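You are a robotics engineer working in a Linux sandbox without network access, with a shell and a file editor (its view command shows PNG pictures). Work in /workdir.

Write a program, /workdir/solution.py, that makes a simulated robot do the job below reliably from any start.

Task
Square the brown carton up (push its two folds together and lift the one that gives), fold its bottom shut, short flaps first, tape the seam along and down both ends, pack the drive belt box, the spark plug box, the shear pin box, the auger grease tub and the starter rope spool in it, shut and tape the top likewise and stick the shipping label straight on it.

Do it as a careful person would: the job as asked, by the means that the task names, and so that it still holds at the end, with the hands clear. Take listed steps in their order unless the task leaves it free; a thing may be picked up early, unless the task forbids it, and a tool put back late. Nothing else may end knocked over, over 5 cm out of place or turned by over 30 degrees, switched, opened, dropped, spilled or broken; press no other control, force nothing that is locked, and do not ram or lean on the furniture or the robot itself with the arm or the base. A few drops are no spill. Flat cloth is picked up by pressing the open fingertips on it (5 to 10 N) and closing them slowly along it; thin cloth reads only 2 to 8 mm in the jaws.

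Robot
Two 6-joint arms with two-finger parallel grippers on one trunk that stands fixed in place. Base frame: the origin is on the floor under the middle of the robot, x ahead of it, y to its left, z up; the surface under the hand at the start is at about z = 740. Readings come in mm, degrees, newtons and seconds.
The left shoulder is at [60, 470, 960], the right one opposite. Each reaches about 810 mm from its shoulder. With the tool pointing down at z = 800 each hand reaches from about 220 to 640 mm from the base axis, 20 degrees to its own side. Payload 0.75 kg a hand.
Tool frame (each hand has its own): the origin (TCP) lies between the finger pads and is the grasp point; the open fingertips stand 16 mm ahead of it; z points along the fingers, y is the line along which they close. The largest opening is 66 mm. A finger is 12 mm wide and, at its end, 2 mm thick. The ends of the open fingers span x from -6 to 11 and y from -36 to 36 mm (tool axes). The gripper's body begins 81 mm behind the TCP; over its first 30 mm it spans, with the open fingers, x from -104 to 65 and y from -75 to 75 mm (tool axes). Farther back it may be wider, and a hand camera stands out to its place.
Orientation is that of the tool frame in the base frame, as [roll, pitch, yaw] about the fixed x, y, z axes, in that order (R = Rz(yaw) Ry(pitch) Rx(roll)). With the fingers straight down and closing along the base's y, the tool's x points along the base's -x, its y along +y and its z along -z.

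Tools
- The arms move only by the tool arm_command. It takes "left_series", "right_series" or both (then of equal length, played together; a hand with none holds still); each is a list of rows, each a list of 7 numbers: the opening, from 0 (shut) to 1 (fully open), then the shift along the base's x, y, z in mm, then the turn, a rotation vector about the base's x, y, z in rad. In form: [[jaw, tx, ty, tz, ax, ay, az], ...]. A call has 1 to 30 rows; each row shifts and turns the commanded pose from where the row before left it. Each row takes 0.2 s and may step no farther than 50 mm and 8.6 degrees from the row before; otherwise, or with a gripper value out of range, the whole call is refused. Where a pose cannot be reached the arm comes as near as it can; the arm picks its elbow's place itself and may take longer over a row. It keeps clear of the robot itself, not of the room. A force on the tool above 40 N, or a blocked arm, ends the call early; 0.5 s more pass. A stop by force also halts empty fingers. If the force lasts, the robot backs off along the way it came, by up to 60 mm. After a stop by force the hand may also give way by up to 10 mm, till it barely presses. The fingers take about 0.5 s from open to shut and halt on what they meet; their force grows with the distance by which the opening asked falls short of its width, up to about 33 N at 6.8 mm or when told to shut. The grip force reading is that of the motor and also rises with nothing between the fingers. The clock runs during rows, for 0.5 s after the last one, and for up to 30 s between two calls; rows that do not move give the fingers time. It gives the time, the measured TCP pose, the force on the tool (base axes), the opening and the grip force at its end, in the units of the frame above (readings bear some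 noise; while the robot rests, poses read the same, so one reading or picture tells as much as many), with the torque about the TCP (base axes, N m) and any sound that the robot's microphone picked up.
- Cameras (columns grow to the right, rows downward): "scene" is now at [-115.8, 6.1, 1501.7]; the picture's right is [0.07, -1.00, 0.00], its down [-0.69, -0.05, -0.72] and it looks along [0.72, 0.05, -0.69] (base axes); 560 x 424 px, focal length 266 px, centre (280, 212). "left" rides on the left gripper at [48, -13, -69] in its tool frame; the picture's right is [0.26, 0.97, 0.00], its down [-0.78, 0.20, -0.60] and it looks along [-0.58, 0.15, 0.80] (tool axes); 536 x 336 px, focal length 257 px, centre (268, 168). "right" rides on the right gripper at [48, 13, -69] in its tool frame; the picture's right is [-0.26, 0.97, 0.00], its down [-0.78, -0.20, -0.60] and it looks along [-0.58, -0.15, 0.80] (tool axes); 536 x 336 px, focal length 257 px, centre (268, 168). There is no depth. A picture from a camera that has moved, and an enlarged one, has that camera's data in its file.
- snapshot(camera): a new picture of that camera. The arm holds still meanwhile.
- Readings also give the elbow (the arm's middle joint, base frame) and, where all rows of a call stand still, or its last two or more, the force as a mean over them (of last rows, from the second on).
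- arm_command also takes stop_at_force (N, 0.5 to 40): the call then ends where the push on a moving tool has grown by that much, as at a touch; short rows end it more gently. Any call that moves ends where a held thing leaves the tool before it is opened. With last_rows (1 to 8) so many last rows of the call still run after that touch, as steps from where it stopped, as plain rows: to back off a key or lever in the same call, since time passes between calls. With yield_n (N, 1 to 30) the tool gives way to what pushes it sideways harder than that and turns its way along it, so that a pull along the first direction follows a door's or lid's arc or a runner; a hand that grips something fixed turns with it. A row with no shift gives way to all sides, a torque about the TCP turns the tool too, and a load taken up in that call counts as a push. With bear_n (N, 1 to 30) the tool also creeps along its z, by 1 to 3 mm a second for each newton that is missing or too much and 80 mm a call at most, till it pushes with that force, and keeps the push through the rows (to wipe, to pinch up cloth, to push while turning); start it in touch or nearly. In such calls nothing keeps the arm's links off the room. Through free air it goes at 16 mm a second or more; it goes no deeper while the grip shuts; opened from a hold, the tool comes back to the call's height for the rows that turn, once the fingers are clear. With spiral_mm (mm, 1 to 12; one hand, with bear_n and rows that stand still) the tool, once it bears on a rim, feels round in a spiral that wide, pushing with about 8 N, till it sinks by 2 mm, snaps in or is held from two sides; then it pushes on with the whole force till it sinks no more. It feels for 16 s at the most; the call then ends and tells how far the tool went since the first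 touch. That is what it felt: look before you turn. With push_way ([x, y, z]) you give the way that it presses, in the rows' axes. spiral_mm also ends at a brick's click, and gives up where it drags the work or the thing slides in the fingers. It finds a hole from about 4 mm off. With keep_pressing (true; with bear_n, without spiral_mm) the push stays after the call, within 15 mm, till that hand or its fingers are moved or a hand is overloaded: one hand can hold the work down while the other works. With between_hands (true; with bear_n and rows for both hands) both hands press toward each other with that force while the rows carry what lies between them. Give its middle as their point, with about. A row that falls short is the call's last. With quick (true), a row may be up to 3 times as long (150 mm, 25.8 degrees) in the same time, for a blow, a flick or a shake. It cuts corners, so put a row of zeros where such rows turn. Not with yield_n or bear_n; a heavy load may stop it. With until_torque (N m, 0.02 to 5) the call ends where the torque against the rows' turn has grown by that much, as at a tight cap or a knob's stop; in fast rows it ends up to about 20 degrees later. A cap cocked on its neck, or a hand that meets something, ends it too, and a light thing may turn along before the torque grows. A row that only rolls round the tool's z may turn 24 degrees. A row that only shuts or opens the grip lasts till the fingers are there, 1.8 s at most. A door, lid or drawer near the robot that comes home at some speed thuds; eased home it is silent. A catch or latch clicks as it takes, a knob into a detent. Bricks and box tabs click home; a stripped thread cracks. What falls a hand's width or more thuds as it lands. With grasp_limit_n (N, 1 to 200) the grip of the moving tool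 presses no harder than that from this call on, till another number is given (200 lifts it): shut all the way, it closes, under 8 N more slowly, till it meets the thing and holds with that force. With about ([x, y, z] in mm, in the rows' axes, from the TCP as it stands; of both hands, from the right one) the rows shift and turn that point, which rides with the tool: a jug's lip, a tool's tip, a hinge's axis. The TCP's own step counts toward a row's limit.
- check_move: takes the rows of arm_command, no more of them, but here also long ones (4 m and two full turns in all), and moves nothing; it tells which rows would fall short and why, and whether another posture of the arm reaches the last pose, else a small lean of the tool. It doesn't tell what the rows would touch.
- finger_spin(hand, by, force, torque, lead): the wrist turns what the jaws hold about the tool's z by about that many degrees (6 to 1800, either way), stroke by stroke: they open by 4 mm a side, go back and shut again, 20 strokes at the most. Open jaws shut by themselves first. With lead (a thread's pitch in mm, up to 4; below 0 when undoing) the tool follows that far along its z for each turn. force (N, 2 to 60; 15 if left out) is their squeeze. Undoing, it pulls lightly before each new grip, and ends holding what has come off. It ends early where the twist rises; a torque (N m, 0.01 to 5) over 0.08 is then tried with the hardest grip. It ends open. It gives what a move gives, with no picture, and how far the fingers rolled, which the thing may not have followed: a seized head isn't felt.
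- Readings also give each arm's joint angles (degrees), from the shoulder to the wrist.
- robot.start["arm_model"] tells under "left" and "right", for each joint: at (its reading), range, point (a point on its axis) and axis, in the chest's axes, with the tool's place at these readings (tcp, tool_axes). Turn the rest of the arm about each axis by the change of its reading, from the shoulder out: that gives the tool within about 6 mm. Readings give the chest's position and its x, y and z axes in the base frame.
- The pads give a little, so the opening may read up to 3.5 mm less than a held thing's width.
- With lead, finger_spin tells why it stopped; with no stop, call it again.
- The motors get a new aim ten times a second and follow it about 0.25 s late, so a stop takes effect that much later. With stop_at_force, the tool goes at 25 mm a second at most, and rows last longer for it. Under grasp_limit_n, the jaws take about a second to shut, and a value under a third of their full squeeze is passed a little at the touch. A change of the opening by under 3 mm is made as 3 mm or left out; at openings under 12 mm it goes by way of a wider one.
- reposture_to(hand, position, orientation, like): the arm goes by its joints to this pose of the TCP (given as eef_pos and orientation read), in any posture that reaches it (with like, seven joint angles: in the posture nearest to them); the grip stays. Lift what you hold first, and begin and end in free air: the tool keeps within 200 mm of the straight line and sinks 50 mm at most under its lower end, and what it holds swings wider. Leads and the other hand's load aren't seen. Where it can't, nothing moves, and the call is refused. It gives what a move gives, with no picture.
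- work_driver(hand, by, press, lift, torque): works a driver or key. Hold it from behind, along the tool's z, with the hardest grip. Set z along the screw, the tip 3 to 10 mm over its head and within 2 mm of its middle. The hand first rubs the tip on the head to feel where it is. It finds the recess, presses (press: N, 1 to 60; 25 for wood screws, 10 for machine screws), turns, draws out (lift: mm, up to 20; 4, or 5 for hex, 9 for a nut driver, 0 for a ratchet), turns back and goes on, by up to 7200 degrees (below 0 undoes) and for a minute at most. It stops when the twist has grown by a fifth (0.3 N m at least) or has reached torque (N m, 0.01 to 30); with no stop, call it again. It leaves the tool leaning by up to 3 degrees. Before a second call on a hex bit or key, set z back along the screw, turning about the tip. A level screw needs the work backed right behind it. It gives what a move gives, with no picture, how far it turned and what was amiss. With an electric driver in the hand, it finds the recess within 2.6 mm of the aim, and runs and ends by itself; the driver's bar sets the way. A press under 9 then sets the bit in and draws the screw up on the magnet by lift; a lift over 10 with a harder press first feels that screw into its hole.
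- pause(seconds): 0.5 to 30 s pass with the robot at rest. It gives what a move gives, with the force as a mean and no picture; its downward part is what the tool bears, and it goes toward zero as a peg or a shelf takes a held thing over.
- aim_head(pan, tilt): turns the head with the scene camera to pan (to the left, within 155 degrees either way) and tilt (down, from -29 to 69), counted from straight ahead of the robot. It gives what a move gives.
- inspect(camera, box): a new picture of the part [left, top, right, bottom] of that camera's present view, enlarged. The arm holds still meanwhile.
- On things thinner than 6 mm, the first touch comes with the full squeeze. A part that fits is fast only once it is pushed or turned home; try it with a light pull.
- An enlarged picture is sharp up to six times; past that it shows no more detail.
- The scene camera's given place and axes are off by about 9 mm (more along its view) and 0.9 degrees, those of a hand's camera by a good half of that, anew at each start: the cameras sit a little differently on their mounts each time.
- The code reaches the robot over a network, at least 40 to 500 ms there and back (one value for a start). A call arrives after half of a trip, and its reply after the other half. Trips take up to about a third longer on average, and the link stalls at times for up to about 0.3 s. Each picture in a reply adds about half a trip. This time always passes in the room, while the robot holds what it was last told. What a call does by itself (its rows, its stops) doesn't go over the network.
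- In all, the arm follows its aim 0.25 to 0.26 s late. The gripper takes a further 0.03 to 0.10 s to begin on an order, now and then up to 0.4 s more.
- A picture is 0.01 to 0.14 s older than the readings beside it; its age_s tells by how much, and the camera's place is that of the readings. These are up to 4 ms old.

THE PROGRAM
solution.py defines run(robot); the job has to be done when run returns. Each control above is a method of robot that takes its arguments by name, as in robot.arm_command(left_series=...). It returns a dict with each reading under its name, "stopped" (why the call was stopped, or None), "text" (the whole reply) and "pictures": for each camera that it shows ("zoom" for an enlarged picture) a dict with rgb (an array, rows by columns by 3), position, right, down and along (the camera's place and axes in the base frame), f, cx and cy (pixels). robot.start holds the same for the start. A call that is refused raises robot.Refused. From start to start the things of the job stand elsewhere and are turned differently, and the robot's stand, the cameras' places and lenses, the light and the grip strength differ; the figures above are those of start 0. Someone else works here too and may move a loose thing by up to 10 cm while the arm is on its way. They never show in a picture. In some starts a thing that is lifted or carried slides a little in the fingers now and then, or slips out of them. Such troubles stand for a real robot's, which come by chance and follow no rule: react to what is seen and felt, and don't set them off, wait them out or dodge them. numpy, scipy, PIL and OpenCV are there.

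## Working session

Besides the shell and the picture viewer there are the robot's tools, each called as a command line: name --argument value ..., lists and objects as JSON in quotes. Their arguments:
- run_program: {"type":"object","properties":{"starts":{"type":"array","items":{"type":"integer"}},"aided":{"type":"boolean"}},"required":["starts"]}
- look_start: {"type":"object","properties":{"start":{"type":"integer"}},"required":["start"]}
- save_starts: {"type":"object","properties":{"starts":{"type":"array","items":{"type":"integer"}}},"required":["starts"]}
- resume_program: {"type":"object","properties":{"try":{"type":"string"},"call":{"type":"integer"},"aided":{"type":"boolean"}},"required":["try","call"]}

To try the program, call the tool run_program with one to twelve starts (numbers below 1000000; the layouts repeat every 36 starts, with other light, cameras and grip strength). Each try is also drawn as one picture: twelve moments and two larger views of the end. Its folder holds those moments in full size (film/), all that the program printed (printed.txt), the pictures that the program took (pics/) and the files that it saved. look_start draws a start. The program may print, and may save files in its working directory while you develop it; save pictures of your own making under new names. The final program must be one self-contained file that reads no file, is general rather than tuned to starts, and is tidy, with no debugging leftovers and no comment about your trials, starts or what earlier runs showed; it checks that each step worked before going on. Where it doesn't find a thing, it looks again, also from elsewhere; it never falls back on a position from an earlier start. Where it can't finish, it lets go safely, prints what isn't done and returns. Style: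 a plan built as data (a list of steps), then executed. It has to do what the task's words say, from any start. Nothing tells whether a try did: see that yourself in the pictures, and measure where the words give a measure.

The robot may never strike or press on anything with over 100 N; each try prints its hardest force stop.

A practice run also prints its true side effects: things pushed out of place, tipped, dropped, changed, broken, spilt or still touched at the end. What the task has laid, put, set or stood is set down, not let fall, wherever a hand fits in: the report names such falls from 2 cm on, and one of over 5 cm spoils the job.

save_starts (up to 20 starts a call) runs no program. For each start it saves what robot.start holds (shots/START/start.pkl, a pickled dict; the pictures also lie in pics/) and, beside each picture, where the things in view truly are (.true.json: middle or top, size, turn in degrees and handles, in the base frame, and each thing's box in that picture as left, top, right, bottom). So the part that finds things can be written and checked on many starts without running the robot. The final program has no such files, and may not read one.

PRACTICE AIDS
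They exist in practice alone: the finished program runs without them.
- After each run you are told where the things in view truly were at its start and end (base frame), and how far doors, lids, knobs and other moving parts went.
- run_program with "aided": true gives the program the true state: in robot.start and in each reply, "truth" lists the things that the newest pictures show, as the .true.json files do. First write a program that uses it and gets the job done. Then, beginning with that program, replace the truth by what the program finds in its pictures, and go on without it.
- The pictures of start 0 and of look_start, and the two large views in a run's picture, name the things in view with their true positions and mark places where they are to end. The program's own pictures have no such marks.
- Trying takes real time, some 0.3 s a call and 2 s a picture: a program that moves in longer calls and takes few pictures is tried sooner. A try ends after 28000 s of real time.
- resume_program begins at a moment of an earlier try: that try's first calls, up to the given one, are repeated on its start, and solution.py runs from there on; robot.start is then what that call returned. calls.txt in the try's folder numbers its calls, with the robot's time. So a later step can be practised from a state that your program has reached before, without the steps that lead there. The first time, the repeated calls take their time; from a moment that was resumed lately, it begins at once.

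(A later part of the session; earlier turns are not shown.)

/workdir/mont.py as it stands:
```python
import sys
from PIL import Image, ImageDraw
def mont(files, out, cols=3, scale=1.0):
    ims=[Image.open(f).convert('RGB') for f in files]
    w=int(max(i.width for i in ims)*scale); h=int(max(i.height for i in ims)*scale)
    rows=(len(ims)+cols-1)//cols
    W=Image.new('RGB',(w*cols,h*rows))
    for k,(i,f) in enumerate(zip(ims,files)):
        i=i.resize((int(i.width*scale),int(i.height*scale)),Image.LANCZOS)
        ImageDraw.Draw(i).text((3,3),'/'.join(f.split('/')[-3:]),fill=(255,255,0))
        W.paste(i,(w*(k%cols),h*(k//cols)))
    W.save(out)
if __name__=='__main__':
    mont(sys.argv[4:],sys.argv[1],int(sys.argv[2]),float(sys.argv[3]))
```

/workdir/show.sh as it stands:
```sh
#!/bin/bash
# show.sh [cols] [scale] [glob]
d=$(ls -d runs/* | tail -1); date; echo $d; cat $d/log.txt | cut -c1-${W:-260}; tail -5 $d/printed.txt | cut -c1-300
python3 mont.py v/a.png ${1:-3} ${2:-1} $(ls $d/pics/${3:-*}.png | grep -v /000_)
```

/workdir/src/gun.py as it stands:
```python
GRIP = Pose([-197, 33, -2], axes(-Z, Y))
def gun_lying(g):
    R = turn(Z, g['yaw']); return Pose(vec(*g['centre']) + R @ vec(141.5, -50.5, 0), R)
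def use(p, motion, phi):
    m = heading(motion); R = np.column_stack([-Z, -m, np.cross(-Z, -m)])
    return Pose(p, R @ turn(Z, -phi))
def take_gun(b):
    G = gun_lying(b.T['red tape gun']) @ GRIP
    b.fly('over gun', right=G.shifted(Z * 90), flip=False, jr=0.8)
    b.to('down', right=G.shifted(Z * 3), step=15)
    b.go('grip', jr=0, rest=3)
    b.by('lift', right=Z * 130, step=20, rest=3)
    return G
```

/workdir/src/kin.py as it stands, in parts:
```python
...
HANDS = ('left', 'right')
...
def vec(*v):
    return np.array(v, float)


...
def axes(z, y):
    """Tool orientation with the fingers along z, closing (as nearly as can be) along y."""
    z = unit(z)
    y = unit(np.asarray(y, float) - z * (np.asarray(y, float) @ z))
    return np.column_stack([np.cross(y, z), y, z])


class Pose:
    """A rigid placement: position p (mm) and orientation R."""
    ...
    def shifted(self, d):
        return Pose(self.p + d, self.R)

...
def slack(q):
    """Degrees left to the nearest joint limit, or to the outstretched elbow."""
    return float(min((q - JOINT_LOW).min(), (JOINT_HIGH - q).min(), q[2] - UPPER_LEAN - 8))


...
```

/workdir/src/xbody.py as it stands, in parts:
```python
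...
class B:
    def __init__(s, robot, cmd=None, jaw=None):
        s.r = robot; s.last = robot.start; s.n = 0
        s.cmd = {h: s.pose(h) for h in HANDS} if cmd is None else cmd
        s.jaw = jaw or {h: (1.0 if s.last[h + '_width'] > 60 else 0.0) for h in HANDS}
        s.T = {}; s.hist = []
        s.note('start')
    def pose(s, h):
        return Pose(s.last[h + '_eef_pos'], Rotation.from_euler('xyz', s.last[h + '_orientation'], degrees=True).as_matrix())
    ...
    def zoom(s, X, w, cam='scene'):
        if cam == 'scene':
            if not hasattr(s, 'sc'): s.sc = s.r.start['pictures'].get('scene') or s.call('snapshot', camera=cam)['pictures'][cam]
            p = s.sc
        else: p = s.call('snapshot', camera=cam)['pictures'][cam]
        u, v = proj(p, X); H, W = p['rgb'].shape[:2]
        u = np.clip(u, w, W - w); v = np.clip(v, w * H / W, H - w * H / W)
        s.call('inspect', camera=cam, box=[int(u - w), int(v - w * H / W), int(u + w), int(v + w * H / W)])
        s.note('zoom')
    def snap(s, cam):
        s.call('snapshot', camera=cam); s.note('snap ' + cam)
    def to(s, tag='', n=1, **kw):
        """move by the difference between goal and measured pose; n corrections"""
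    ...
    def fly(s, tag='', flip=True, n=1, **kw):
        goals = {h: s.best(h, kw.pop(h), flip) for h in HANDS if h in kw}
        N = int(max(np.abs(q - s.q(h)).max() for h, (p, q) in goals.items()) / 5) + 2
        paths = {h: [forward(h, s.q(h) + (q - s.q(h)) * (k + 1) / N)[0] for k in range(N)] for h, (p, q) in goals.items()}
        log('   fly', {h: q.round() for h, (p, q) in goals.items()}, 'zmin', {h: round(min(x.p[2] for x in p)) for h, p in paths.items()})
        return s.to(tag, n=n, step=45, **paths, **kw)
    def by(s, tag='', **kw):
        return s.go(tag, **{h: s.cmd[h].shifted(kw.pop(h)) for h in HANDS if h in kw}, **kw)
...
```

```bash
cd /workdir; ./show.sh 3 0.8
```

```text
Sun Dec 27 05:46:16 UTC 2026
runs/017_start4
#0 t=0.0 start || LW=2.0 gun[374, -477, 769]y1t0
   fly {'left': array([ 55.,  37.,  82.,  13.,  48., -42.])} zmin {'left': 830}
#1 t=4.4 left | l p[341.   11.8 838.6] e[1.  1.8 8.6] 1.0d F[ 1.8 -1.2  2.8] w66.0 || LW=2.0 gun[374, -477, 769]y1t0
   fly {'right': array([ -6.,  -3., 137.,   0.,  47.,  -7.])} zmin {'right': 857}
#2 t=7.5 over gun | r p[ 318.8 -491.7  860.7] e[0.1 3.9 3.4] 1.3d F[ 6.  -0.2 -1. ] w53.0 || LW=2.0 gun[374, -477, 769]y1t0
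#3 t=8.3   fix | r p[ 317.8 -495.6  856.6] e[-0.9  3.7  3. ] 1.7d F[ 4.8  0.6 -0.4] w53.0 || LW=2.0 gun[374, -477, 769]y1t0
#4 t=10.1 down | r p[ 320.9 -497.7  776.7] e[1.2 1.5 9.7] 1.5d F[ 1.3 -0.1  2.6] w53.0 || LW=2.0 gun[374, -477, 769]y1t0
#5 t=10.8   fix | r p[ 315.1 -496.3  768.2] e[-2.6  0.7  7.9] 1.2d F[-3.1 -0.6  1.1] w53.0 || LW=2.0 gun[374, -477, 769]y1t0
#6 t=12.4 grip | r p[ 314.6 -495.8  768.1] e[-3.1  1.2  7.8] 1.1d F[-4.3 -0.3  1.1] w22.4 || LW=2.0 gun[374, -477, 769]y2t0
#7 t=15.0 lift | r p[ 310.6 -495.3  888. ] e[-7.1  1.7 -2.3] 2.6d F[ 0.8 -0.6 -8.5] w21.6 || LW=2.0 gun[366, -481, 849]y-3t36
#8 t=15.0 zoom || LW=2.0 gun[366, -481, 849]y-3t36
#9 t=16.8 up | r p[ 364.4 -496.1 1041.5] e[-3.3  0.9  1.2] 1.2d F[-4.4 -0.3 -6. ] w21.6 || LW=2.0 gun[415, -481, 994]y-3t45
   fly {'right': array([ 28.,  10., 130., 112.,  72.,   7.])} zmin {'right': 1004}
#10 t=22.2 upright | r p[ 334.4 -130.6 1018.5] e[ 1.1 -1.7  2.6] 2.0d F[ 0.8 -1.9 -2.2] w21.8 || LW=2.0 gun[376, -97, 974]y54t118
#11 t=22.9   fix | r p[ 332.8 -128.  1016.8] e[ 3.8 -1.7  2.3] 2.5d F[ 0.9 -2.4 -1.7] w21.8 || LW=2.0 gun[375, -97, 972]y52t117
#12 t=24.5 press | l p[339.6  12.2 766.5] e[-0.4  2.2  8.5] 1.0d F[0.3 2.  4.2] w66.0 || LW=2.0 gun[374, -109, 967]y36t106
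#13 t=24.5 snap left || LW=2.0 carton[304, -76, 742]y-90t0 gun[374, -109, 967]y36t106
#14 t=26.6 down | r p[ 329.6 -126.2  967.8] e[0.6 0.1 3.3] 2.2d F[ 1.6  0.5 -1.1] w21.6 || LW=2.0 carton[304, -76, 742]y-90t0 gun[372, -108, 920]y36t106
#15 t=27.9 down | r p[ 329.6 -126.5  958.2] e[ 0.6 -0.2  3.7] 2.2d F[ 0.6 -0.4 -0.4] w21.6 || LW=2.0 carton[304, -76, 742]y-90t0 gun[372, -108, 910]y36t106
#16 t=29.3 down | r p[ 329.4 -126.1  955. ] e[ 0.4  0.2 10.5] 1.4d F[-2.1 -0.7  5.6] w21.6 || LW=2.0 carton[304, -76, 742]y-90t0 gun[374, -107, 909]y36t107
#17 t=30.6 down | r p[ 329.6 -126.3  948.5] e[ 0.6 -0.  14. ] 2.3d F[-3.6 -2.5  9.2] w21.8 || LW=2.0 carton[304, -76, 742]y-90t0 gun[376, -104, 905]y38t110
#18 t=32.0 down | r p[ 329.5 -127.   938.3] e[ 0.5 -0.7 13.8] 2.2d F[-3.3 -4.8  8.4] w21.8 || LW=2.0 carton[304, -76, 742]y-90t0 gun[374, -96, 897]y49t118
#19 t=32.0 snap left || LW=2.0 carton[304, -76, 742]y-90t0 gun[374, -96, 897]y49t118
#20 t=33.9 roll | r p[ 314.2 -129.3  930.8] e[10.2 -3.   6.3] 3.5d F[ 6.4 -0.9  1.9] w22.4 || LW=2.0 carton[304, -76, 742]y-90t0 gun[363, -99, 893]y45t119
#21 t=35.6 roll | r p[ 290.5 -128.3  928.4] e[11.5 -2.   3.9] 3.6d F[ 5.8 -2.3  0.8] w23.2 || LW=2.0 carton[304, -76, 742]y-90t0 gun[341, -98, 892]y43t118
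#22 t=37.4 roll | r p[ 272.7 -130.6  928.1] e[18.7 -4.3  3.6] 4.5d F[10.3 -2.3 -1.8] w23.2 || LW=2.0 carton[304, -76, 742]y-90t0 gun[323, -101, 892]y43t120
#23 t=39.1 roll | r p[ 250.2 -131.4  928.1] e[21.2 -5.1  3.6] 5.3d F[ 9.4 -6.1 -2.6] w23.4 || LW=2.0 carton[304, -76, 742]y-90t0 gun[301, -103, 892]y42t120
#24 t=39.1 snap left || LW=2.0 carton[304, -76, 742]y-90t0 gun[301, -103, 892]y42t120
#25 t=39.1 zoom || LW=2.0 carton[304, -76, 742]y-90t0 gun[301, -103, 892]y42t120
```

View /workdir/v/a.png

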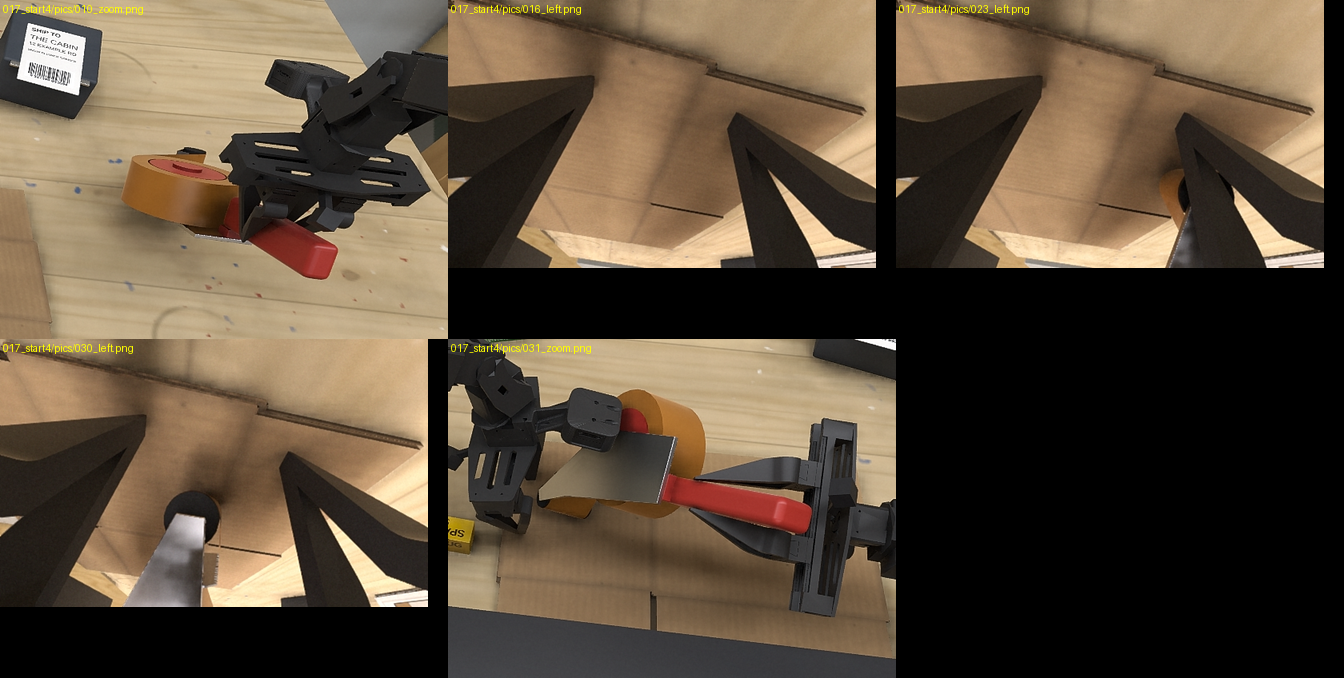

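```bash
cd /workdir; cat >> src/gun.py <<'E'
HELD = Pose([-199, 33, -2], axes(-Z + X, Y))
E
cat > src/e5.py <<'E'
def run(robot):
    b = B(robot)
    b.fly('left', left=Pose([330, 25, 850], axes(-Z - 0.6 * Y, X)), flip=False, n=0)
    take_gun(b)
    b.to('up', right=b.pose('right').shifted(Z * 150 + X * 50), n=0)
    b.fly('upright', right=use([400, -130, 830], 180, -30) @ HELD, flip=False)
    b.by('press', left=-Z * 92, step=15)
    b.snap('left')
    b.by('down', right=-Z * 50, step=10, rest=2)
    for i in range(4): b.by('down', right=-Z * 10, step=5, rest=2)
    b.snap('left')
    for i in range(4):
        b.by('roll', right=-X * 25, step=8, rest=2)
    b.snap('left')
    b.zoom(vec(350, -130, 780), 60)
    b.by('lift', right=Z * 50, step=8, rest=2)
    b.snap('left')
    b.zoom(vec(350, -130, 780), 60)
E
cat src/kin.py src/xbody.py src/gun.py src/e5.py > solution.py
```

```text
(no output)
```

run_program --starts '[4]' --aided true

```text
start 4: the program crashed; ended at 40 s after 24 calls; force stops 0; side effects: spares left top is still touched; spares gun is still touched; picture: runs/018_start4/film.png
truly, at the start (base frame, mm): drive belt box middle [598.0, 80.0, 753.0], turned 106.0 degrees; brown carton inside top [260.0, -76.0, 818.0], turned -90.0 degrees; spark plug box middle [296.0, 106.0, 752.0], turned 86.0 degrees; shear pin box middle [365.0, 388.0, 754.0], turned 153.0 degrees; auger grease tub middle [277.0, 198.0, 758.0], turned -98.0 degrees; starter rope spool middle [487.0, 181.0, 755.0], turned -157.0 degrees; shipping label middle [609.0, -373.0, 815.0], turned -105.0 degrees; brown carton left wall middle [304.0, -41.0, 748.0], turned to 2.0 degrees (shut 90.0, open 0.0); brown carton front top flap middle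 [393.0, -76.0, 742.0], turned to 0.0 degrees (shut 90.0, open 0.0); brown carton left top flap middle [389.0, -41.0, 748.0], turned to 0.0 degrees (shut 90.0, open 0.0); brown carton back wall middle [305.0, -226.0, 751.0], turned to 178.0 degrees (shut 90.0, open 0.0); brown carton back top flap middle [394.0, -226.0, 751.0], turned to 0.0 degrees (shut 90.0, open 0.0); brown carton left bottom flap middle [219.0, -41.0, 748.0], turned to 0.0 degrees (shut 90.0, open 0.0); brown carton back bottom flap middle [216.0, -226.0, 751.0], turned to 0.0 degrees (shut 90.0, open 0.0); red tape gun middle [374.0, -477.0, 769.0], turned 1.0 degrees
truly, at the end (base frame, mm): brown carton middle [304.0, -77.0, 742.0], turned -90.0 degrees; drive belt box middle [598.0, 80.0, 753.0], turned 106.0 degrees; brown carton inside top [260.0, -77.0, 818.0], turned -90.0 degrees; spark plug box middle [296.0, 106.0, 752.0], turned 86.0 degrees; shear pin box middle [365.0, 388.0, 754.0], turned 153.0 degrees; auger grease tub middle [277.0, 198.0, 758.0], turned -98.0 degrees; shipping label middle [609.0, -373.0, 815.0], turned -105.0 degrees; brown carton left wall middle [304.0, -41.0, 748.0], turned to 2.0 degrees (shut 90.0, open 0.0); brown carton left top flap middle [389.0, -41.0, 748.0], turned to 0.2 degrees (shut 90.0, open 0.0); red tape gun middle [292.0, -124.0, 904.0], turned 1.0 degrees; brown carton front top flap middle [393.0, -76.0, 742.0], turned to 0.1 degrees (shut 90.0, open 0.0); brown carton left bottom flap middle [219.0, -42.0, 748.0], turned to 0.0 degrees (shut 90.0, open 0.0); brown carton front bottom flap middle [216.0, -77.0, 742.0], turned to -0.0 degrees (shut 90.0, open 0.0); brown carton back bottom flap middle [216.0, -227.0, 751.0], turned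 to 0.0 degrees (shut 90.0, open 0.0); brown carton back wall middle [305.0, -226.0, 751.0], turned to 178.0 degrees (shut 90.0, open 0.0); brown carton back top flap middle [394.0, -226.0, 750.0], turned to 0.4 degrees (shut 90.0, open 0.0)
truly, parts that move: brown carton left wall turns from 90 (shut) to 0 (open) degrees: 2 at the start, 2 to 2 on the way, 2 at the end; brown carton front top flap turns from 90 (shut) to 0 (open) degrees: 0 at the start, 0 to 0.1 on the way, 0.1 at the end; brown carton left top flap turns from 90 (shut) to 0 (open) degrees: 0 at the start, 0 to 0.4 on the way, 0.2 at the end; brown carton back wall turns from 90 (shut) to 0 (open) degrees: 178 at the start, 178 to 178 on the way, 178 at the end; brown carton back top flap turns from 90 (shut) to 0 (open) degrees: 0 at the start, 0 to 1.1 on the way, 0.4 at the end; brown carton left bottom flap turns from 90 (shut) to 0 (open) degrees: 0 at the start, 0 to 0 on the way, 0 at the end; brown carton back bottom flap turns from 90 (shut) to 0 (open) degrees: 0 at the start, 0 to 0 on the way, 0 at the end; brown carton front bottom flap turns from 90 (shut) to 0 (open) degrees: 0 at the start, 0 to 0 on the way, -0 at the end
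Traceback (most recent call last):
  File "solution.py", line 299, in run
    b.by('lift', right=Z * 50, step=8, rest=2)
    ~~~~^^^^^^^^^^^^^^^^^^^^^^^^^^^^^^^^^^^^^^
  File "solution.py", line 267, in by
    return s.go(tag, **{h: s.cmd[h].shifted(kw.pop(h)) for h in HANDS if h in kw}, **kw)
           ~~~~^^^^^^^^^^^^^^^^^^^^^^^^^^^^^^^^^^^^^^^^^^^^^^^^^^^^^^^^^^^^^^^^^^^^^^^^^
  File "solution.py", line 208, in go
    elif min(slack(q) for q in Q) < 0 or np.abs(np.diff(np.vstack([s.q(h), Q]), axis=0)).max() > 30: log('   !! joints', h, tag, min(slack(q) for q in Q), np.abs(np.diff(np.vstack([s.q(h), Q]), axis=0)).max(), Q[-1]); raise RuntimeError('joints ' + tag)
                                                                                                                                                                                                                          ^^^^^^^^^^^^^^^^^^^^^^^^^^^^^^^^^^^
RuntimeError: joints lift
```

```bash
cd /workdir; ./show.sh 3 0.8 | tail -22 | sed 's/LW=2.0//'
```

```text
#9 t=22.1 upright | r p[ 333.2 -129.7 1020.1] e[ 0.5 -0.5  2.7] 1.5d F[ 0.8 -0.1 -1.7] w21.6 ||  gun[380, -134, 967]y-1t90
#10 t=22.9   fix | r p[ 328.2 -126.7 1015.9] e[-0.4  0.8 -0.3] 2.3d F[ 2.1  0.8 -2.1] w21.6 ||  gun[375, -129, 963]y2t92
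#11 t=24.9 press | l p[328.6  27.6 766.1] e[-1.4  2.6  8.1] 1.1d F[-1.2  1.7  4.8] w66.0 ||  gun[374, -129, 962]y2t92
#12 t=24.9 snap left ||  carton[304, -76, 742]y-90t0 gun[374, -129, 962]y2t92
#13 t=26.9 down | r p[ 327.2 -126.1  972.3] e[-1.4  1.4  6.1] 1.1d F[ 0.6  0.5 -2.1] w21.6 ||  carton[304, -76, 742]y-90t0 gun[374, -128, 919]y4t93
#14 t=28.3 down | r p[ 328.8 -126.5  965.5] e[0.2 1.  9.3] 1.3d F[ 1.4 -0.3  1.5] w21.6 ||  carton[304, -76, 742]y-90t0 gun[377, -128, 913]y4t93
#15 t=29.7 down | r p[ 330.  -124.3  963.4] e[ 1.4  3.2 17.2] 2.0d F[ 0.2 -1.   7.7] w21.6 ||  carton[304, -76, 742]y-90t0 gun[379, -126, 912]y4t93
#16 t=31.0 down | r p[ 331.  -123.2  959. ] e[ 2.4  4.3 22.8] 3.1d F[-1.8  1.3  9.9] w21.6 ||  carton[304, -76, 742]y-90t0 gun[382, -125, 911]y3t93
#17 t=32.4 down | r p[ 331.  -122.5  952.7] e[ 2.4  5.  26.5] 3.9d F[-1.4 -0.3 12.2] w22.4 || BTF=1.1  carton[304, -76, 742]y-90t0 gun[384, -124, 908]y2t92
#18 t=32.4 snap left || BTF=1.1  carton[304, -76, 742]y-90t0 gun[384, -124, 908]y2t92
#19 t=34.2 roll | r p[ 308.6 -123.7  944.4] e[ 5.   3.8 18.2] 4.1d F[3.7 3.  8.8] w23.6 ||  carton[304, -77, 742]y-90t0 gun[365, -126, 904]y1t90
#20 t=36.0 roll | r p[ 283.1 -122.7  942.7] e[ 4.5  4.8 16.5] 4.1d F[4.9 2.1 8.1] w24.2 ||  carton[304, -77, 742]y-90t0 gun[340, -125, 904]y-1t88
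#21 t=37.8 roll | r p[ 259.8 -122.8  942.9] e[ 6.2  4.7 16.7] 4.2d F[4.5 3.4 7.4] w24.4 ||  carton[304, -77, 742]y-90t0 gun[317, -125, 904]y0t88
#22 t=39.5 roll | r p[ 235.1 -123.   943.4] e[ 6.5  4.5 17.2] 4.4d F[2.  3.4 6.5] w24.4 ||  carton[304, -77, 742]y-90t0 gun[292, -124, 904]y1t88
#23 t=39.5 snap left ||  carton[304, -77, 742]y-90t0 gun[292, -124, 904]y1t88
#24 t=39.5 zoom ||  carton[304, -77, 742]y-90t0 gun[292, -124, 904]y1t88
   !! joints right lift 2.269491623107001 72.07500780084601 [ 63.2 -16.1 140.5  26.7   2.5 113.7]
           ~~~~^^^^^^^^^^^^^^^^^^^^^^^^^^^^^^^^^^^^^^^^^^^^^^^^^^^^^^^^^^^^^^^^^^^^^^^^^
  File "solution.py", line 208, in go
    elif min(slack(q) for q in Q) < 0 or np.abs(np.diff(np.vstack([s.q(h), Q]), axis=0)).max() > 30: log('   !! joints', h, tag, min(slack(q) for q in Q), np.abs(np.diff(np.vstack([s.q(h), Q]), axis=0)).max(), Q[-1]); raise RuntimeError('joints ' + tag)
                                                                                                                                                                                                                          ^^^^^^^^^^^^^^^^^^^^^^^^^^^^^^^^^^^
RuntimeError: joints lift
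```

View /workdir/v/a.png

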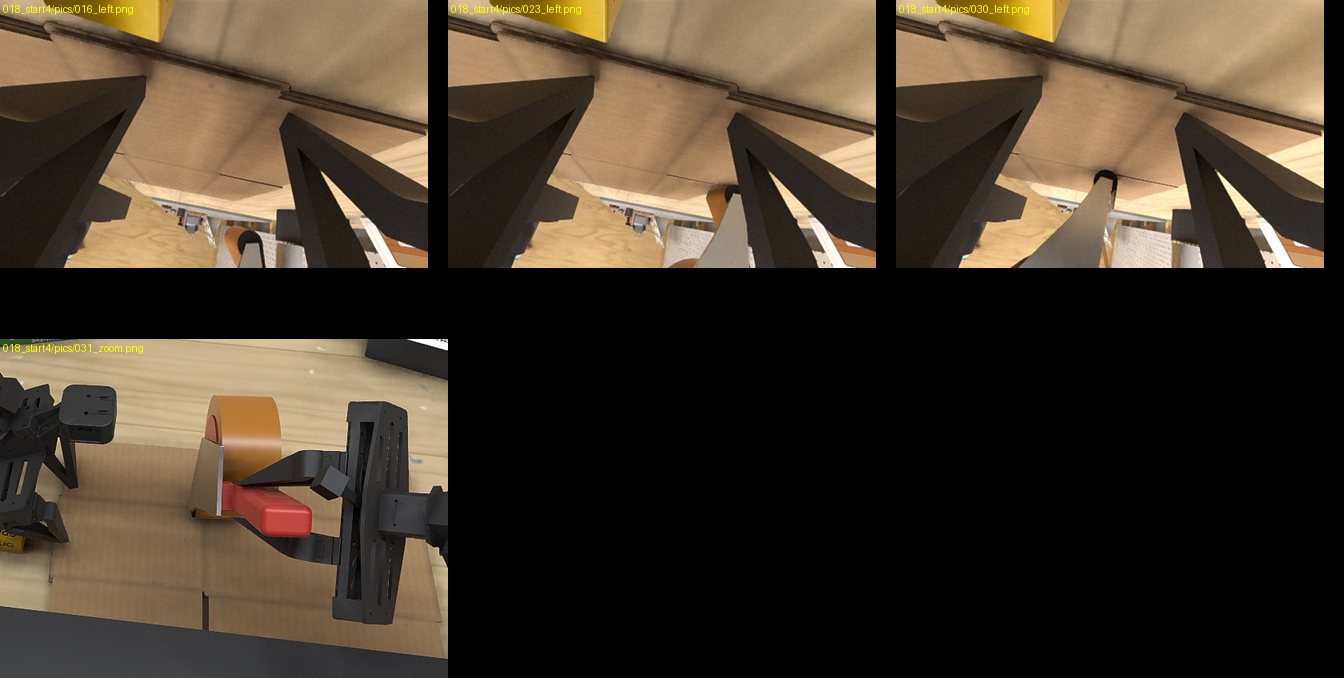

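```bash
cd /workdir; python3 - <<'E'
s=open('src/xbody.py').read()
s=s.replace("Q[-1]); raise RuntimeError('joints ' + tag)","Q[-1]); assert min(slack(q) for q in Q) > -2")
s=s.replace("s.jaw = jaw or {h: (1.0 if s.last[h + '_width'] > 60 else 0.0) for h in HANDS}","s.jaw = jaw or {h: (s.last[h + '_width'] / 66 if s.last[h + '_finger_force'] < 3 else 0.0) for h in HANDS}\n        s.jaw = {h: min(1.0, max(0.0, v)) for h, v in s.jaw.items()}")
s=s.replace("if not hasattr(s, 'sc'): s.sc = s.r.start['pictures'].get('scene')","if not hasattr(s, 'sc'): s.sc = s.r.start.get('pictures', {}).get('scene')")
open('src/xbody.py','w').write(s)
E
cat > src/e6.py <<'E'
def run(robot):
    b = B(robot)
    b.snap('right')
    b.by('lift', right=Z * 40, step=8, rest=2)
    b.snap('left')
    b.by('lift', right=Z * 30 - Y * 0, step=8, rest=2)
    b.snap('left')
    b.by('away', right=Z * 30 + X * 60 - Y * 90, step=8, rest=2)
    b.snap('left')
    b.zoom(vec(350, -130, 780), 60)
E
cat src/kin.py src/xbody.py src/gun.py src/e6.py > solution.py; tail -3 runs/018*/calls.txt | cut -c1-150
```

```text
22 39.5 s arm_command
23 39.6 s snapshot
24 39.7 s inspect
```

resume_program --try "018_start4" --call 24 --aided true

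```text
start 4: the program crashed; ended at 40 s after 1 calls; force stops 0; side effects: spares left top is still touched; spares gun is still touched; picture: runs/019_start4/film.png
truly, at the start (base frame, mm): drive belt box middle [598.0, 80.0, 753.0], turned 106.0 degrees; brown carton inside top [260.0, -76.0, 818.0], turned -90.0 degrees; spark plug box middle [296.0, 106.0, 752.0], turned 86.0 degrees; shear pin box middle [365.0, 388.0, 754.0], turned 153.0 degrees; auger grease tub middle [277.0, 198.0, 758.0], turned -98.0 degrees; starter rope spool middle [487.0, 181.0, 755.0], turned -157.0 degrees; shipping label middle [609.0, -373.0, 815.0], turned -105.0 degrees; brown carton left wall middle [304.0, -41.0, 748.0], turned to 2.0 degrees (shut 90.0, open 0.0); brown carton front top flap middle [393.0, -76.0, 742.0], turned to 0.0 degrees (shut 90.0, open 0.0); brown carton left top flap middle [389.0, -41.0, 748.0], turned to 0.0 degrees (shut 90.0, open 0.0); brown carton back wall middle [305.0, -226.0, 751.0], turned to 178.0 degrees (shut 90.0, open 0.0); brown carton back top flap middle [394.0, -226.0, 751.0], turned to 0.0 degrees (shut 90.0, open 0.0); brown carton left bottom flap middle [219.0, -41.0, 748.0], turned to 0.0 degrees (shut 90.0, open 0.0); brown carton back bottom flap middle [216.0, -226.0, 751.0], turned to 0.0 degrees (shut 90.0, open 0.0); red tape gun middle [374.0, -477.0, 769.0], turned 1.0 degrees
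truly, at the end (base frame, mm): brown carton middle [304.0, -77.0, 742.0], turned -90.0 degrees; drive belt box middle [598.0, 80.0, 753.0], turned 106.0 degrees; brown carton inside top [260.0, -77.0, 818.0], turned -90.0 degrees; spark plug box middle [296.0, 106.0, 752.0], turned 86.0 degrees; shear pin box middle [365.0, 388.0, 754.0], turned 153.0 degrees; auger grease tub middle [277.0, 198.0, 758.0], turned -98.0 degrees; starter rope spool middle [487.0, 181.0, 755.0], turned -157.0 degrees; shipping label middle [609.0, -373.0, 815.0], turned -105.0 degrees; brown carton left wall middle [304.0, -41.0, 748.0], turned to 2.0 degrees (shut 90.0, open 0.0); brown carton left top flap middle [389.0, -41.0, 748.0], turned to 0.2 degrees (shut 90.0, open 0.0); red tape gun middle [292.0, -124.0, 904.0], turned 1.0 degrees; brown carton front top flap middle [393.0, -76.0, 742.0], turned to 0.1 degrees (shut 90.0, open 0.0); brown carton left bottom flap middle [219.0, -42.0, 748.0], turned to 0.0 degrees (shut 90.0, open 0.0); brown carton front bottom flap middle [216.0, -77.0, 742.0], turned to -0.0 degrees (shut 90.0, open 0.0); brown carton back bottom flap middle [216.0, -227.0, 751.0], turned to 0.0 degrees (shut 90.0, open 0.0); brown carton back wall middle [305.0, -226.0, 751.0], turned to 178.0 degrees (shut 90.0, open 0.0)
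truly, parts that move: brown carton left wall turns from 90 (shut) to 0 (open) degrees: 2 at the start, 2 to 2 on the way, 2 at the end; brown carton front top flap turns from 90 (shut) to 0 (open) degrees: 0 at the start, 0 to 0.1 on the way, 0.1 at the end; brown carton left top flap turns from 90 (shut) to 0 (open) degrees: 0 at the start, 0 to 0.4 on the way, 0.2 at the end; brown carton back wall turns from 90 (shut) to 0 (open) degrees: 178 at the start, 178 to 178 on the way, 178 at the end; brown carton back top flap turns from 90 (shut) to 0 (open) degrees: 0 at the start, 0 to 1.1 on the way, 0.4 at the end; brown carton left bottom flap turns from 90 (shut) to 0 (open) degrees: 0 at the start, 0 to 0 on the way, 0 at the end; brown carton back bottom flap turns from 90 (shut) to 0 (open) degrees: 0 at the start, 0 to 0 on the way, 0 at the end; brown carton front bottom flap turns from 90 (shut) to 0 (open) degrees: -0 at the start, -0 to -0 on the way, -0 at the end
Traceback (most recent call last):
  File "solution.py", line 288, in run
    b.by('lift', right=Z * 40, step=8, rest=2)
    ~~~~^^^^^^^^^^^^^^^^^^^^^^^^^^^^^^^^^^^^^^
  File "solution.py", line 268, in by
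    return s.go(tag, **{h: s.cmd[h].shifted(kw.pop(h)) for h in HANDS if h in kw}, **kw)
           ~~~~^^^^^^^^^^^^^^^^^^^^^^^^^^^^^^^^^^^^^^^^^^^^^^^^^^^^^^^^^^^^^^^^^^^^^^^^^
  File "solution.py", line 209, in go
    elif min(slack(q) for q in Q) < 0 or np.abs(np.diff(np.vstack([s.q(h), Q]), axis=0)).max() > 30: log('   !! joints', h, tag, min(slack(q) for q in Q), np.abs(np.diff(np.vstack([s.q(h), Q]), axis=0)).max(), Q[-1]); assert min(slack(q) for q in Q) > -2
                                                                                                                                                                                                                                 ^^^^^^^^^^^^^^^^^^^^^^^^^^^^^
AssertionError
```

```bash
cd /workdir; ./show.sh 3 0.8 | tail -22 | sed 's/LW=2.0//'
```

```text
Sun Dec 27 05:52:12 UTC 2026
runs/019_start4
#0 t=39.7 start ||  carton[304, -77, 742]y-90t0 gun[292, -124, 904]y1t88
#1 t=39.7 snap right ||  carton[304, -77, 742]y-90t0 gun[292, -124, 904]y1t88
   !! joints right lift -33.41263785615729 78.1180450129043 [ 62.9 -15.7 139.5 208.4  -1.5 -72.3]
           ~~~~^^^^^^^^^^^^^^^^^^^^^^^^^^^^^^^^^^^^^^^^^^^^^^^^^^^^^^^^^^^^^^^^^^^^^^^^^
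  File "solution.py", line 209, in go
    elif min(slack(q) for q in Q) < 0 or np.abs(np.diff(np.vstack([s.q(h), Q]), axis=0)).max() > 30: log('   !! joints', h, tag, min(slack(q) for q in Q), np.abs(np.diff(np.vstack([s.q(h), Q]), axis=0)).max(), Q[-1]); assert min(slack(q) for q in Q) > -2
                                                                                                                                                                                                                                 ^^^^^^^^^^^^^^^^^^^^^^^^^^^^^
AssertionError
```

View /workdir/v/a.png

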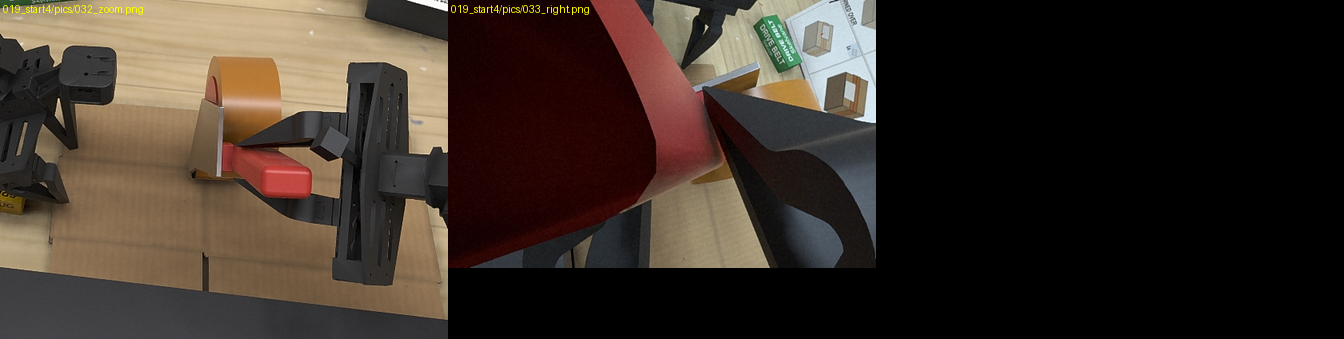

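```bash
cd /workdir; sed -i 's/; assert min(slack(q) for q in Q) > -2//' src/xbody.py; sed -i "/b.snap('right')/d" src/e6.py; cat src/kin.py src/xbody.py src/gun.py src/e6.py > solution.py; grep -e lift -e " up" runs/018*/log.txt | cut -c1-200
```

```text
#7 t=15.8 lift | r p[ 310.2 -495.2  886.9] e[-7.3  2.4 -3.4] 2.3d F[ 1.5  0.5 -7.7] w21.6 || LW=2.0 gun[365, -481, 849]y-3t36
#8 t=17.6 up | r p[ 363.8 -496.4 1041.7] e[-3.7  1.2  1.4] 1.1d F[-4.5 -0.1 -6.7] w21.6 || LW=2.0 gun[415, -482, 995]y-3t44
#9 t=22.1 upright | r p[ 333.2 -129.7 1020.1] e[ 0.5 -0.5  2.7] 1.5d F[ 0.8 -0.1 -1.7] w21.6 || LW=2.0 gun[380, -134, 967]y-1t90
   !! joints right lift 2.269491623107001 72.07500780084601 [ 63.2 -16.1 140.5  26.7   2.5 113.7]
```

resume_program --try "018_start4" --call 24 --aided true

```text
start 4: the program ran to its end; ended at 45 s after 8 calls; force stops 0; side effects: spares left top is still touched; spares gun is still touched; picture: runs/020_start4/film.png
truly, at the start (base frame, mm): drive belt box middle [598.0, 80.0, 753.0], turned 106.0 degrees; brown carton inside top [260.0, -76.0, 818.0], turned -90.0 degrees; spark plug box middle [296.0, 106.0, 752.0], turned 86.0 degrees; shear pin box middle [365.0, 388.0, 754.0], turned 153.0 degrees; auger grease tub middle [277.0, 198.0, 758.0], turned -98.0 degrees; starter rope spool middle [487.0, 181.0, 755.0], turned -157.0 degrees; shipping label middle [609.0, -373.0, 815.0], turned -105.0 degrees; brown carton left wall middle [304.0, -41.0, 748.0], turned to 2.0 degrees (shut 90.0, open 0.0); brown carton front top flap middle [393.0, -76.0, 742.0], turned to 0.0 degrees (shut 90.0, open 0.0); brown carton left top flap middle [389.0, -41.0, 748.0], turned to 0.0 degrees (shut 90.0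, open 0.0); brown carton back wall middle [305.0, -226.0, 751.0], turned to 178.0 degrees (shut 90.0, open 0.0); brown carton back top flap middle [394.0, -226.0, 751.0], turned to 0.0 degrees (shut 90.0, open 0.0); brown carton left bottom flap middle [219.0, -41.0, 748.0], turned to 0.0 degrees (shut 90.0, open 0.0); brown carton back bottom flap middle [216.0, -226.0, 751.0], turned to 0.0 degrees (shut 90.0, open 0.0); red tape gun middle [374.0, -477.0, 769.0], turned 1.0 degrees
truly, at the end (base frame, mm): brown carton middle [305.0, -77.0, 742.0], turned -90.0 degrees; drive belt box middle [598.0, 80.0, 753.0], turned 106.0 degrees; brown carton inside top [260.0, -77.0, 819.0], turned -90.0 degrees; spark plug box middle [296.0, 106.0, 752.0], turned 86.0 degrees; shear pin box middle [365.0, 388.0, 754.0], turned 153.0 degrees; auger grease tub middle [277.0, 198.0, 758.0], turned -98.0 degrees; shipping label middle [609.0, -373.0, 815.0], turned -105.0 degrees; brown carton left wall middle [304.0, -42.0, 748.0], turned to 2.0 degrees (shut 90.0, open 0.0); brown carton left top flap middle [389.0, -42.0, 748.0], turned to 0.3 degrees (shut 90.0, open 0.0); red tape gun middle [277.0, -138.0, 935.0], turned -2.0 degrees; brown carton front top flap middle [393.0, -77.0, 742.0], turned to 0.1 degrees (shut 90.0, open 0.0); brown carton left bottom flap middle [220.0, -42.0, 748.0], turned to 0.0 degrees (shut 90.0, open 0.0); brown carton front bottom flap middle [216.0, -77.0, 742.0], turned to -0.0 degrees (shut 90.0, open 0.0); brown carton back wall middle [305.0, -227.0, 751.0], turned to 178.0 degrees (shut 90.0, open 0.0); brown carton back bottom flap middle [216.0, -227.0, 751.0], turned to 0.0 degrees (shut 90.0, open 0.0); brown carton back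 top flap middle [393.0, -227.0, 751.0], turned to 0.4 degrees (shut 90.0, open 0.0)
truly, parts that move: brown carton left wall turns from 90 (shut) to 0 (open) degrees: 2 at the start, 2 to 2 on the way, 2 at the end; brown carton front top flap turns from 90 (shut) to 0 (open) degrees: 0 at the start, 0 to 0.1 on the way, 0.1 at the end; brown carton left top flap turns from 90 (shut) to 0 (open) degrees: 0 at the start, 0 to 0.3 on the way, 0.3 at the end; brown carton back wall turns from 90 (shut) to 0 (open) degrees: 178 at the start, 178 to 178 on the way, 178 at the end; brown carton back top flap turns from 90 (shut) to 0 (open) degrees: 0 at the start, 0 to 0.4 on the way, 0.4 at the end; brown carton left bottom flap turns from 90 (shut) to 0 (open) degrees: 0 at the start, 0 to 0 on the way, 0 at the end; brown carton back bottom flap turns from 90 (shut) to 0 (open) degrees: 0 at the start, 0 to 0 on the way, 0 at the end; brown carton front bottom flap turns from 90 (shut) to 0 (open) degrees: -0 at the start, -0 to -0 on the way, -0 at the end
```

```bash
cd /workdir; ./show.sh 3 0.8 | tail -22 | sed 's/LW=2.0//'
```

```text
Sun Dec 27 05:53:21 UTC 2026
runs/020_start4
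#0 t=39.7 start ||  carton[304, -77, 742]y-90t0 gun[292, -124, 904]y1t88
   !! joints right lift -33.41263785615729 78.1180450129043 [ 62.9 -15.7 139.5 208.4  -1.5 -72.3]
#1 t=41.7 lift | r p[ 229.8 -130.6  959.9] e[ -5.2  -7.8 -23.3] 5.3d F[ 1.8  1.2 -5.1] w22.6 ||  carton[304, -77, 742]y-90t0 gun[280, -135, 911]y-1t90
#2 t=41.7 snap left ||  carton[304, -77, 742]y-90t0 gun[280, -135, 911]y-1t90
   !! joints right lift -17.97069788626274 28.105765178833114 [ 62.9 -19.2 135.9 184.9  -8.5 -48.7]
#3 t=43.5 lift | r p[ 227.8 -130.3  982.4] e[ -7.2  -7.5 -30.8] 7.0d F[ 1.   0.8 -8.3] w21.6 ||  carton[304, -77, 742]y-90t0 gun[273, -137, 928]y-3t90
#4 t=43.5 snap left ||  carton[304, -77, 742]y-90t0 gun[273, -137, 928]y-3t90
   !! joints right away -56.51818712618959 23.896629979378787 [  34.2  -27.9  136.3  231.5  -31.  -108.6]
#5 t=44.6 away | r p[ 230.6 -132.4  988. ] e[-64.4  80.4 -55.2] 6.4d F[ 3.3  4.2 -6.4] w21.6 ||  carton[305, -77, 742]y-90t0 gun[277, -138, 934]y-3t90
#6 t=44.6 snap left ||  carton[305, -77, 742]y-90t0 gun[277, -138, 934]y-3t90
#8 t=44.6 zoom ||  carton[305, -77, 742]y-90t0 gun[277, -138, 935]y-3t90
```

View /workdir/v/a.png

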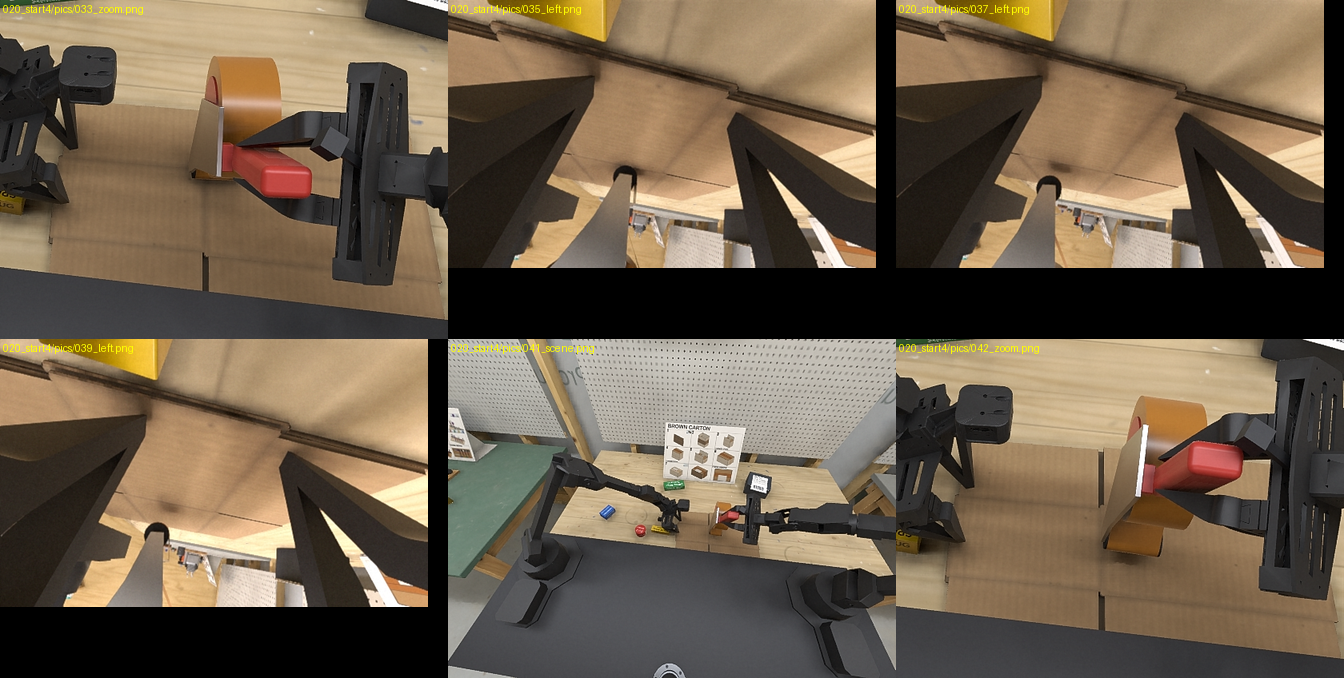

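```bash
cd /workdir; cat > src/e6.py <<'E'
def run(robot):
    b = B(robot)
    for phi in (0, 30, -55):
        x = 410 if phi < 30 else 390
        b.fly('phi %d' % phi, right=use([x, -120, 800], 180, phi) @ HELD, flip=False, n=0)
        b.by('down', right=-Z * 62, step=10, rest=5)
        b.snap('left')
        b.by('roll', right=-X * 60, step=5, rest=2)
        b.by('lift', right=Z * 62, step=8, rest=2)
        b.snap('left')
E
cat src/kin.py src/xbody.py src/gun.py src/e6.py > solution.py
```

```text
(no output)
```

resume_program --try "018_start4" --call 11 --aided true

```text
start 4: the program ran to its end; ended at 63 s after 18 calls; force stops 0; side effects: spares left top is still touched; spares gun is still touched; picture: runs/021_start4/film.png
truly, at the start (base frame, mm): drive belt box middle [598.0, 80.0, 753.0], turned 106.0 degrees; brown carton inside top [260.0, -76.0, 818.0], turned -90.0 degrees; spark plug box middle [296.0, 106.0, 752.0], turned 86.0 degrees; shear pin box middle [365.0, 388.0, 754.0], turned 153.0 degrees; auger grease tub middle [277.0, 198.0, 758.0], turned -98.0 degrees; starter rope spool middle [487.0, 181.0, 755.0], turned -157.0 degrees; shipping label middle [609.0, -373.0, 815.0], turned -105.0 degrees; brown carton left wall middle [304.0, -41.0, 748.0], turned to 2.0 degrees (shut 90.0, open 0.0); brown carton front top flap middle [393.0, -76.0, 742.0], turned to 0.0 degrees (shut 90.0, open 0.0); brown carton left top flap middle [389.0, -41.0, 748.0], turned to 0.0 degrees (shut 90.0, open 0.0); brown carton back wall middle [305.0, -226.0, 751.0], turned to 178.0 degrees (shut 90.0, open 0.0); brown carton back top flap middle [394.0, -226.0, 751.0], turned to 0.0 degrees (shut 90.0, open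 0.0); brown carton left bottom flap middle [219.0, -41.0, 748.0], turned to 0.0 degrees (shut 90.0, open 0.0); brown carton back bottom flap middle [216.0, -226.0, 751.0], turned to 0.0 degrees (shut 90.0, open 0.0); red tape gun middle [374.0, -477.0, 769.0], turned 1.0 degrees
truly, at the end (base frame, mm): brown carton middle [288.0, -67.0, 742.0], turned -100.0 degrees; drive belt box middle [598.0, 80.0, 753.0], turned 106.0 degrees; brown carton inside top [244.0, -60.0, 819.0], turned -100.0 degrees; spark plug box middle [296.0, 106.0, 752.0], turned 86.0 degrees; shear pin box middle [365.0, 388.0, 754.0], turned 153.0 degrees; auger grease tub middle [277.0, 198.0, 758.0], turned -98.0 degrees; shipping label middle [609.0, -373.0, 815.0], turned -105.0 degrees; brown carton left wall middle [294.0, -33.0, 748.0], turned to 2.0 degrees (shut 90.0, open 0.0); red tape gun middle [298.0, -138.0, 889.0], turned -67.0 degrees; brown carton left top flap middle [378.0, -47.0, 748.0], turned to 0.3 degrees (shut 90.0, open 0.0); brown carton front top flap middle [376.0, -82.0, 742.0], turned to 0.0 degrees (shut 90.0, open 0.0); brown carton left bottom flap middle [210.0, -19.0, 748.0], turned to 0.0 degrees (shut 90.0, open 0.0); brown carton front bottom flap middle [200.0, -52.0, 742.0], turned to 0.1 degrees (shut 90.0, open 0.0); brown carton back wall middle [263.0, -215.0, 751.0], turned to 178.0 degrees (shut 90.0, open 0.0); brown carton back bottom flap middle [175.0, -200.0, 751.0], turned to 0.0 degrees (shut 90.0, open 0.0); brown carton back top flap middle [350.0, -230.0, 751.0], turned to 0.4 degrees (shut 90.0, open 0.0)
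truly, parts that move: brown carton left wall turns from 90 (shut) to 0 (open) degrees: 2 at the start, 2 to 2 on the way, 2 at the end; brown carton front top flap turns from 90 (shut) to 0 (open) degrees: 0 at the start, 0 to 0.1 on the way, 0 at the end; brown carton left top flap turns from 90 (shut) to 0 (open) degrees: 0 at the start, 0 to 0.4 on the way, 0.3 at the end; brown carton back wall turns from 90 (shut) to 0 (open) degrees: 178 at the start, 178 to 178 on the way, 178 at the end; brown carton back top flap turns from 90 (shut) to 0 (open) degrees: 0 at the start, 0 to 0.6 on the way, 0.4 at the end; brown carton left bottom flap turns from 90 (shut) to 0 (open) degrees: 0 at the start, 0 to 0 on the way, 0 at the end; brown carton back bottom flap turns from 90 (shut) to 0 (open) degrees: 0 at the start, 0 to 0 on the way, 0 at the end; brown carton front bottom flap turns from 90 (shut) to 0 (open) degrees: 0 at the start, 0 to 0.1 on the way, 0.1 at the end
```

```bash
cd /workdir; ./show.sh 3 0.8 | tail -24 | grep -v snap | sed 's/LW=2.0//'
```

```text
   fly {'right': array([29., 18., 89., 47., 58., 98.])} zmin {'right': 999}
#1 t=27.2 phi 0 | r p[ 440.4 -120.7  996. ] e[-2.6 -2.7 -3. ] 1.2d F[-5.7 -2.2 -5.1] w21.6 ||  gun[456, -122, 928]y138t91
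#2 t=30.2 down | r p[ 446.8 -113.5  970.3] e[ 3.8  4.5 33.3] 4.9d F[ 3.   0.9 19.3] w21.8 ||  gun[461, -116, 903]y163t91
#4 t=34.2 roll | r p[ 389.9 -114.5  959.3] e[ 6.9  3.5 22.3] 4.6d F[ 4.1  1.7 16.8] w24.0 ||  carton[304, -77, 742]y-90t0 gun[394, -120, 893]y-173t87
#5 t=36.7 lift | r p[ 382.7 -120.6  977.9] e[ -0.3  -2.6 -21.1] 1.6d F[ 0.8  0.9 -7.6] w22.4 ||  carton[304, -77, 742]y-90t0 gun[393, -123, 910]y178t90
   fly {'right': array([ 22.,  51.,  44.,  52.,  91., 122.])} zmin {'right': 956}
#7 t=40.5 phi 30 | r p[ 519.3 -117.2  971.8] e[ 0.9 -1.8 -5.1] 1.7d F[-11.3  -4.4  -5.5] w21.8 ||  carton[304, -77, 742]y-90t0 gun[500, -115, 905]y172t93
#8 t=43.5 down | r p[ 519.3 -115.4  922.6] e[ 0.9 -0.   7.7] 1.8d F[2.3 0.4 3.4] w21.8 ||  carton[305, -77, 742]y-90t0 gun[498, -113, 857]y173t92
#10 t=46.9 roll | r p[ 458.5 -117.1  904.8] e[  0.1  -1.7 -10.1] 3.7d F[7.6 2.5 1.2] w22.6 ||  carton[305, -77, 742]y-90t0 gun[430, -118, 843]y176t88
#11 t=49.5 lift | r p[ 459.1 -118.5  949.2] e[  0.7  -3.1 -27.7] 1.9d F[ 0.5  1.2 -7. ] w21.6 ||  carton[305, -77, 742]y-90t0 gun[437, -119, 884]y177t90
   fly {'right': array([ 67.,  -2., 145.,  29., -32.,  98.])} zmin {'right': 897}
   !! joints right phi -55 -94.53849324179407 77.99788562131752 [  66.7   -7.1  142.9 -145.8   25.1  269.5]
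#13 t=54.2 phi -55 | r p[329.5 -86.4 940.2] e[ 64.3  28.5 -28.7] 25.0d F[1.2 1.9 1.9] w21.6 ||  carton[305, -77, 742]y-90t0 gun[367, -122, 903]y-53t66
   !! joints right down 31.94482406155703 45.25512919682197 [ 66.7   5.8 146.1  22.1 -39.4 103.7]
#14 t=57.2 down | r p[328.9 -82.6 889.5] e[ 63.7  32.3 -17.4] 22.3d F[-1.  -3.2 10.9] w21.6 ||  carton[305, -77, 742]y-90t0 gun[359, -133, 873]y-70t47
   !! joints right roll 28.593668858149016 30.025656771394953 [ 81.5   3.8 149.4  41.2 -44.1  95.9]
#16 t=60.7 roll | r p[269.7 -84.1 873.8] e[ 64.5  30.8 -33.1] 22.0d F[ 7.1  5.5 -1.1] w23.6 ||  carton[298, -74, 742]y-94t0 gun[308, -132, 864]y-62t48
#17 t=63.2 lift | r p[265.7 -90.3 919. ] e[ 60.5  24.6 -49.9] 27.2d F[ 1.1  0.6 -5. ] w21.6 ||  carton[288, -67, 742]y-100t0 gun[298, -138, 889]y-67t54
```

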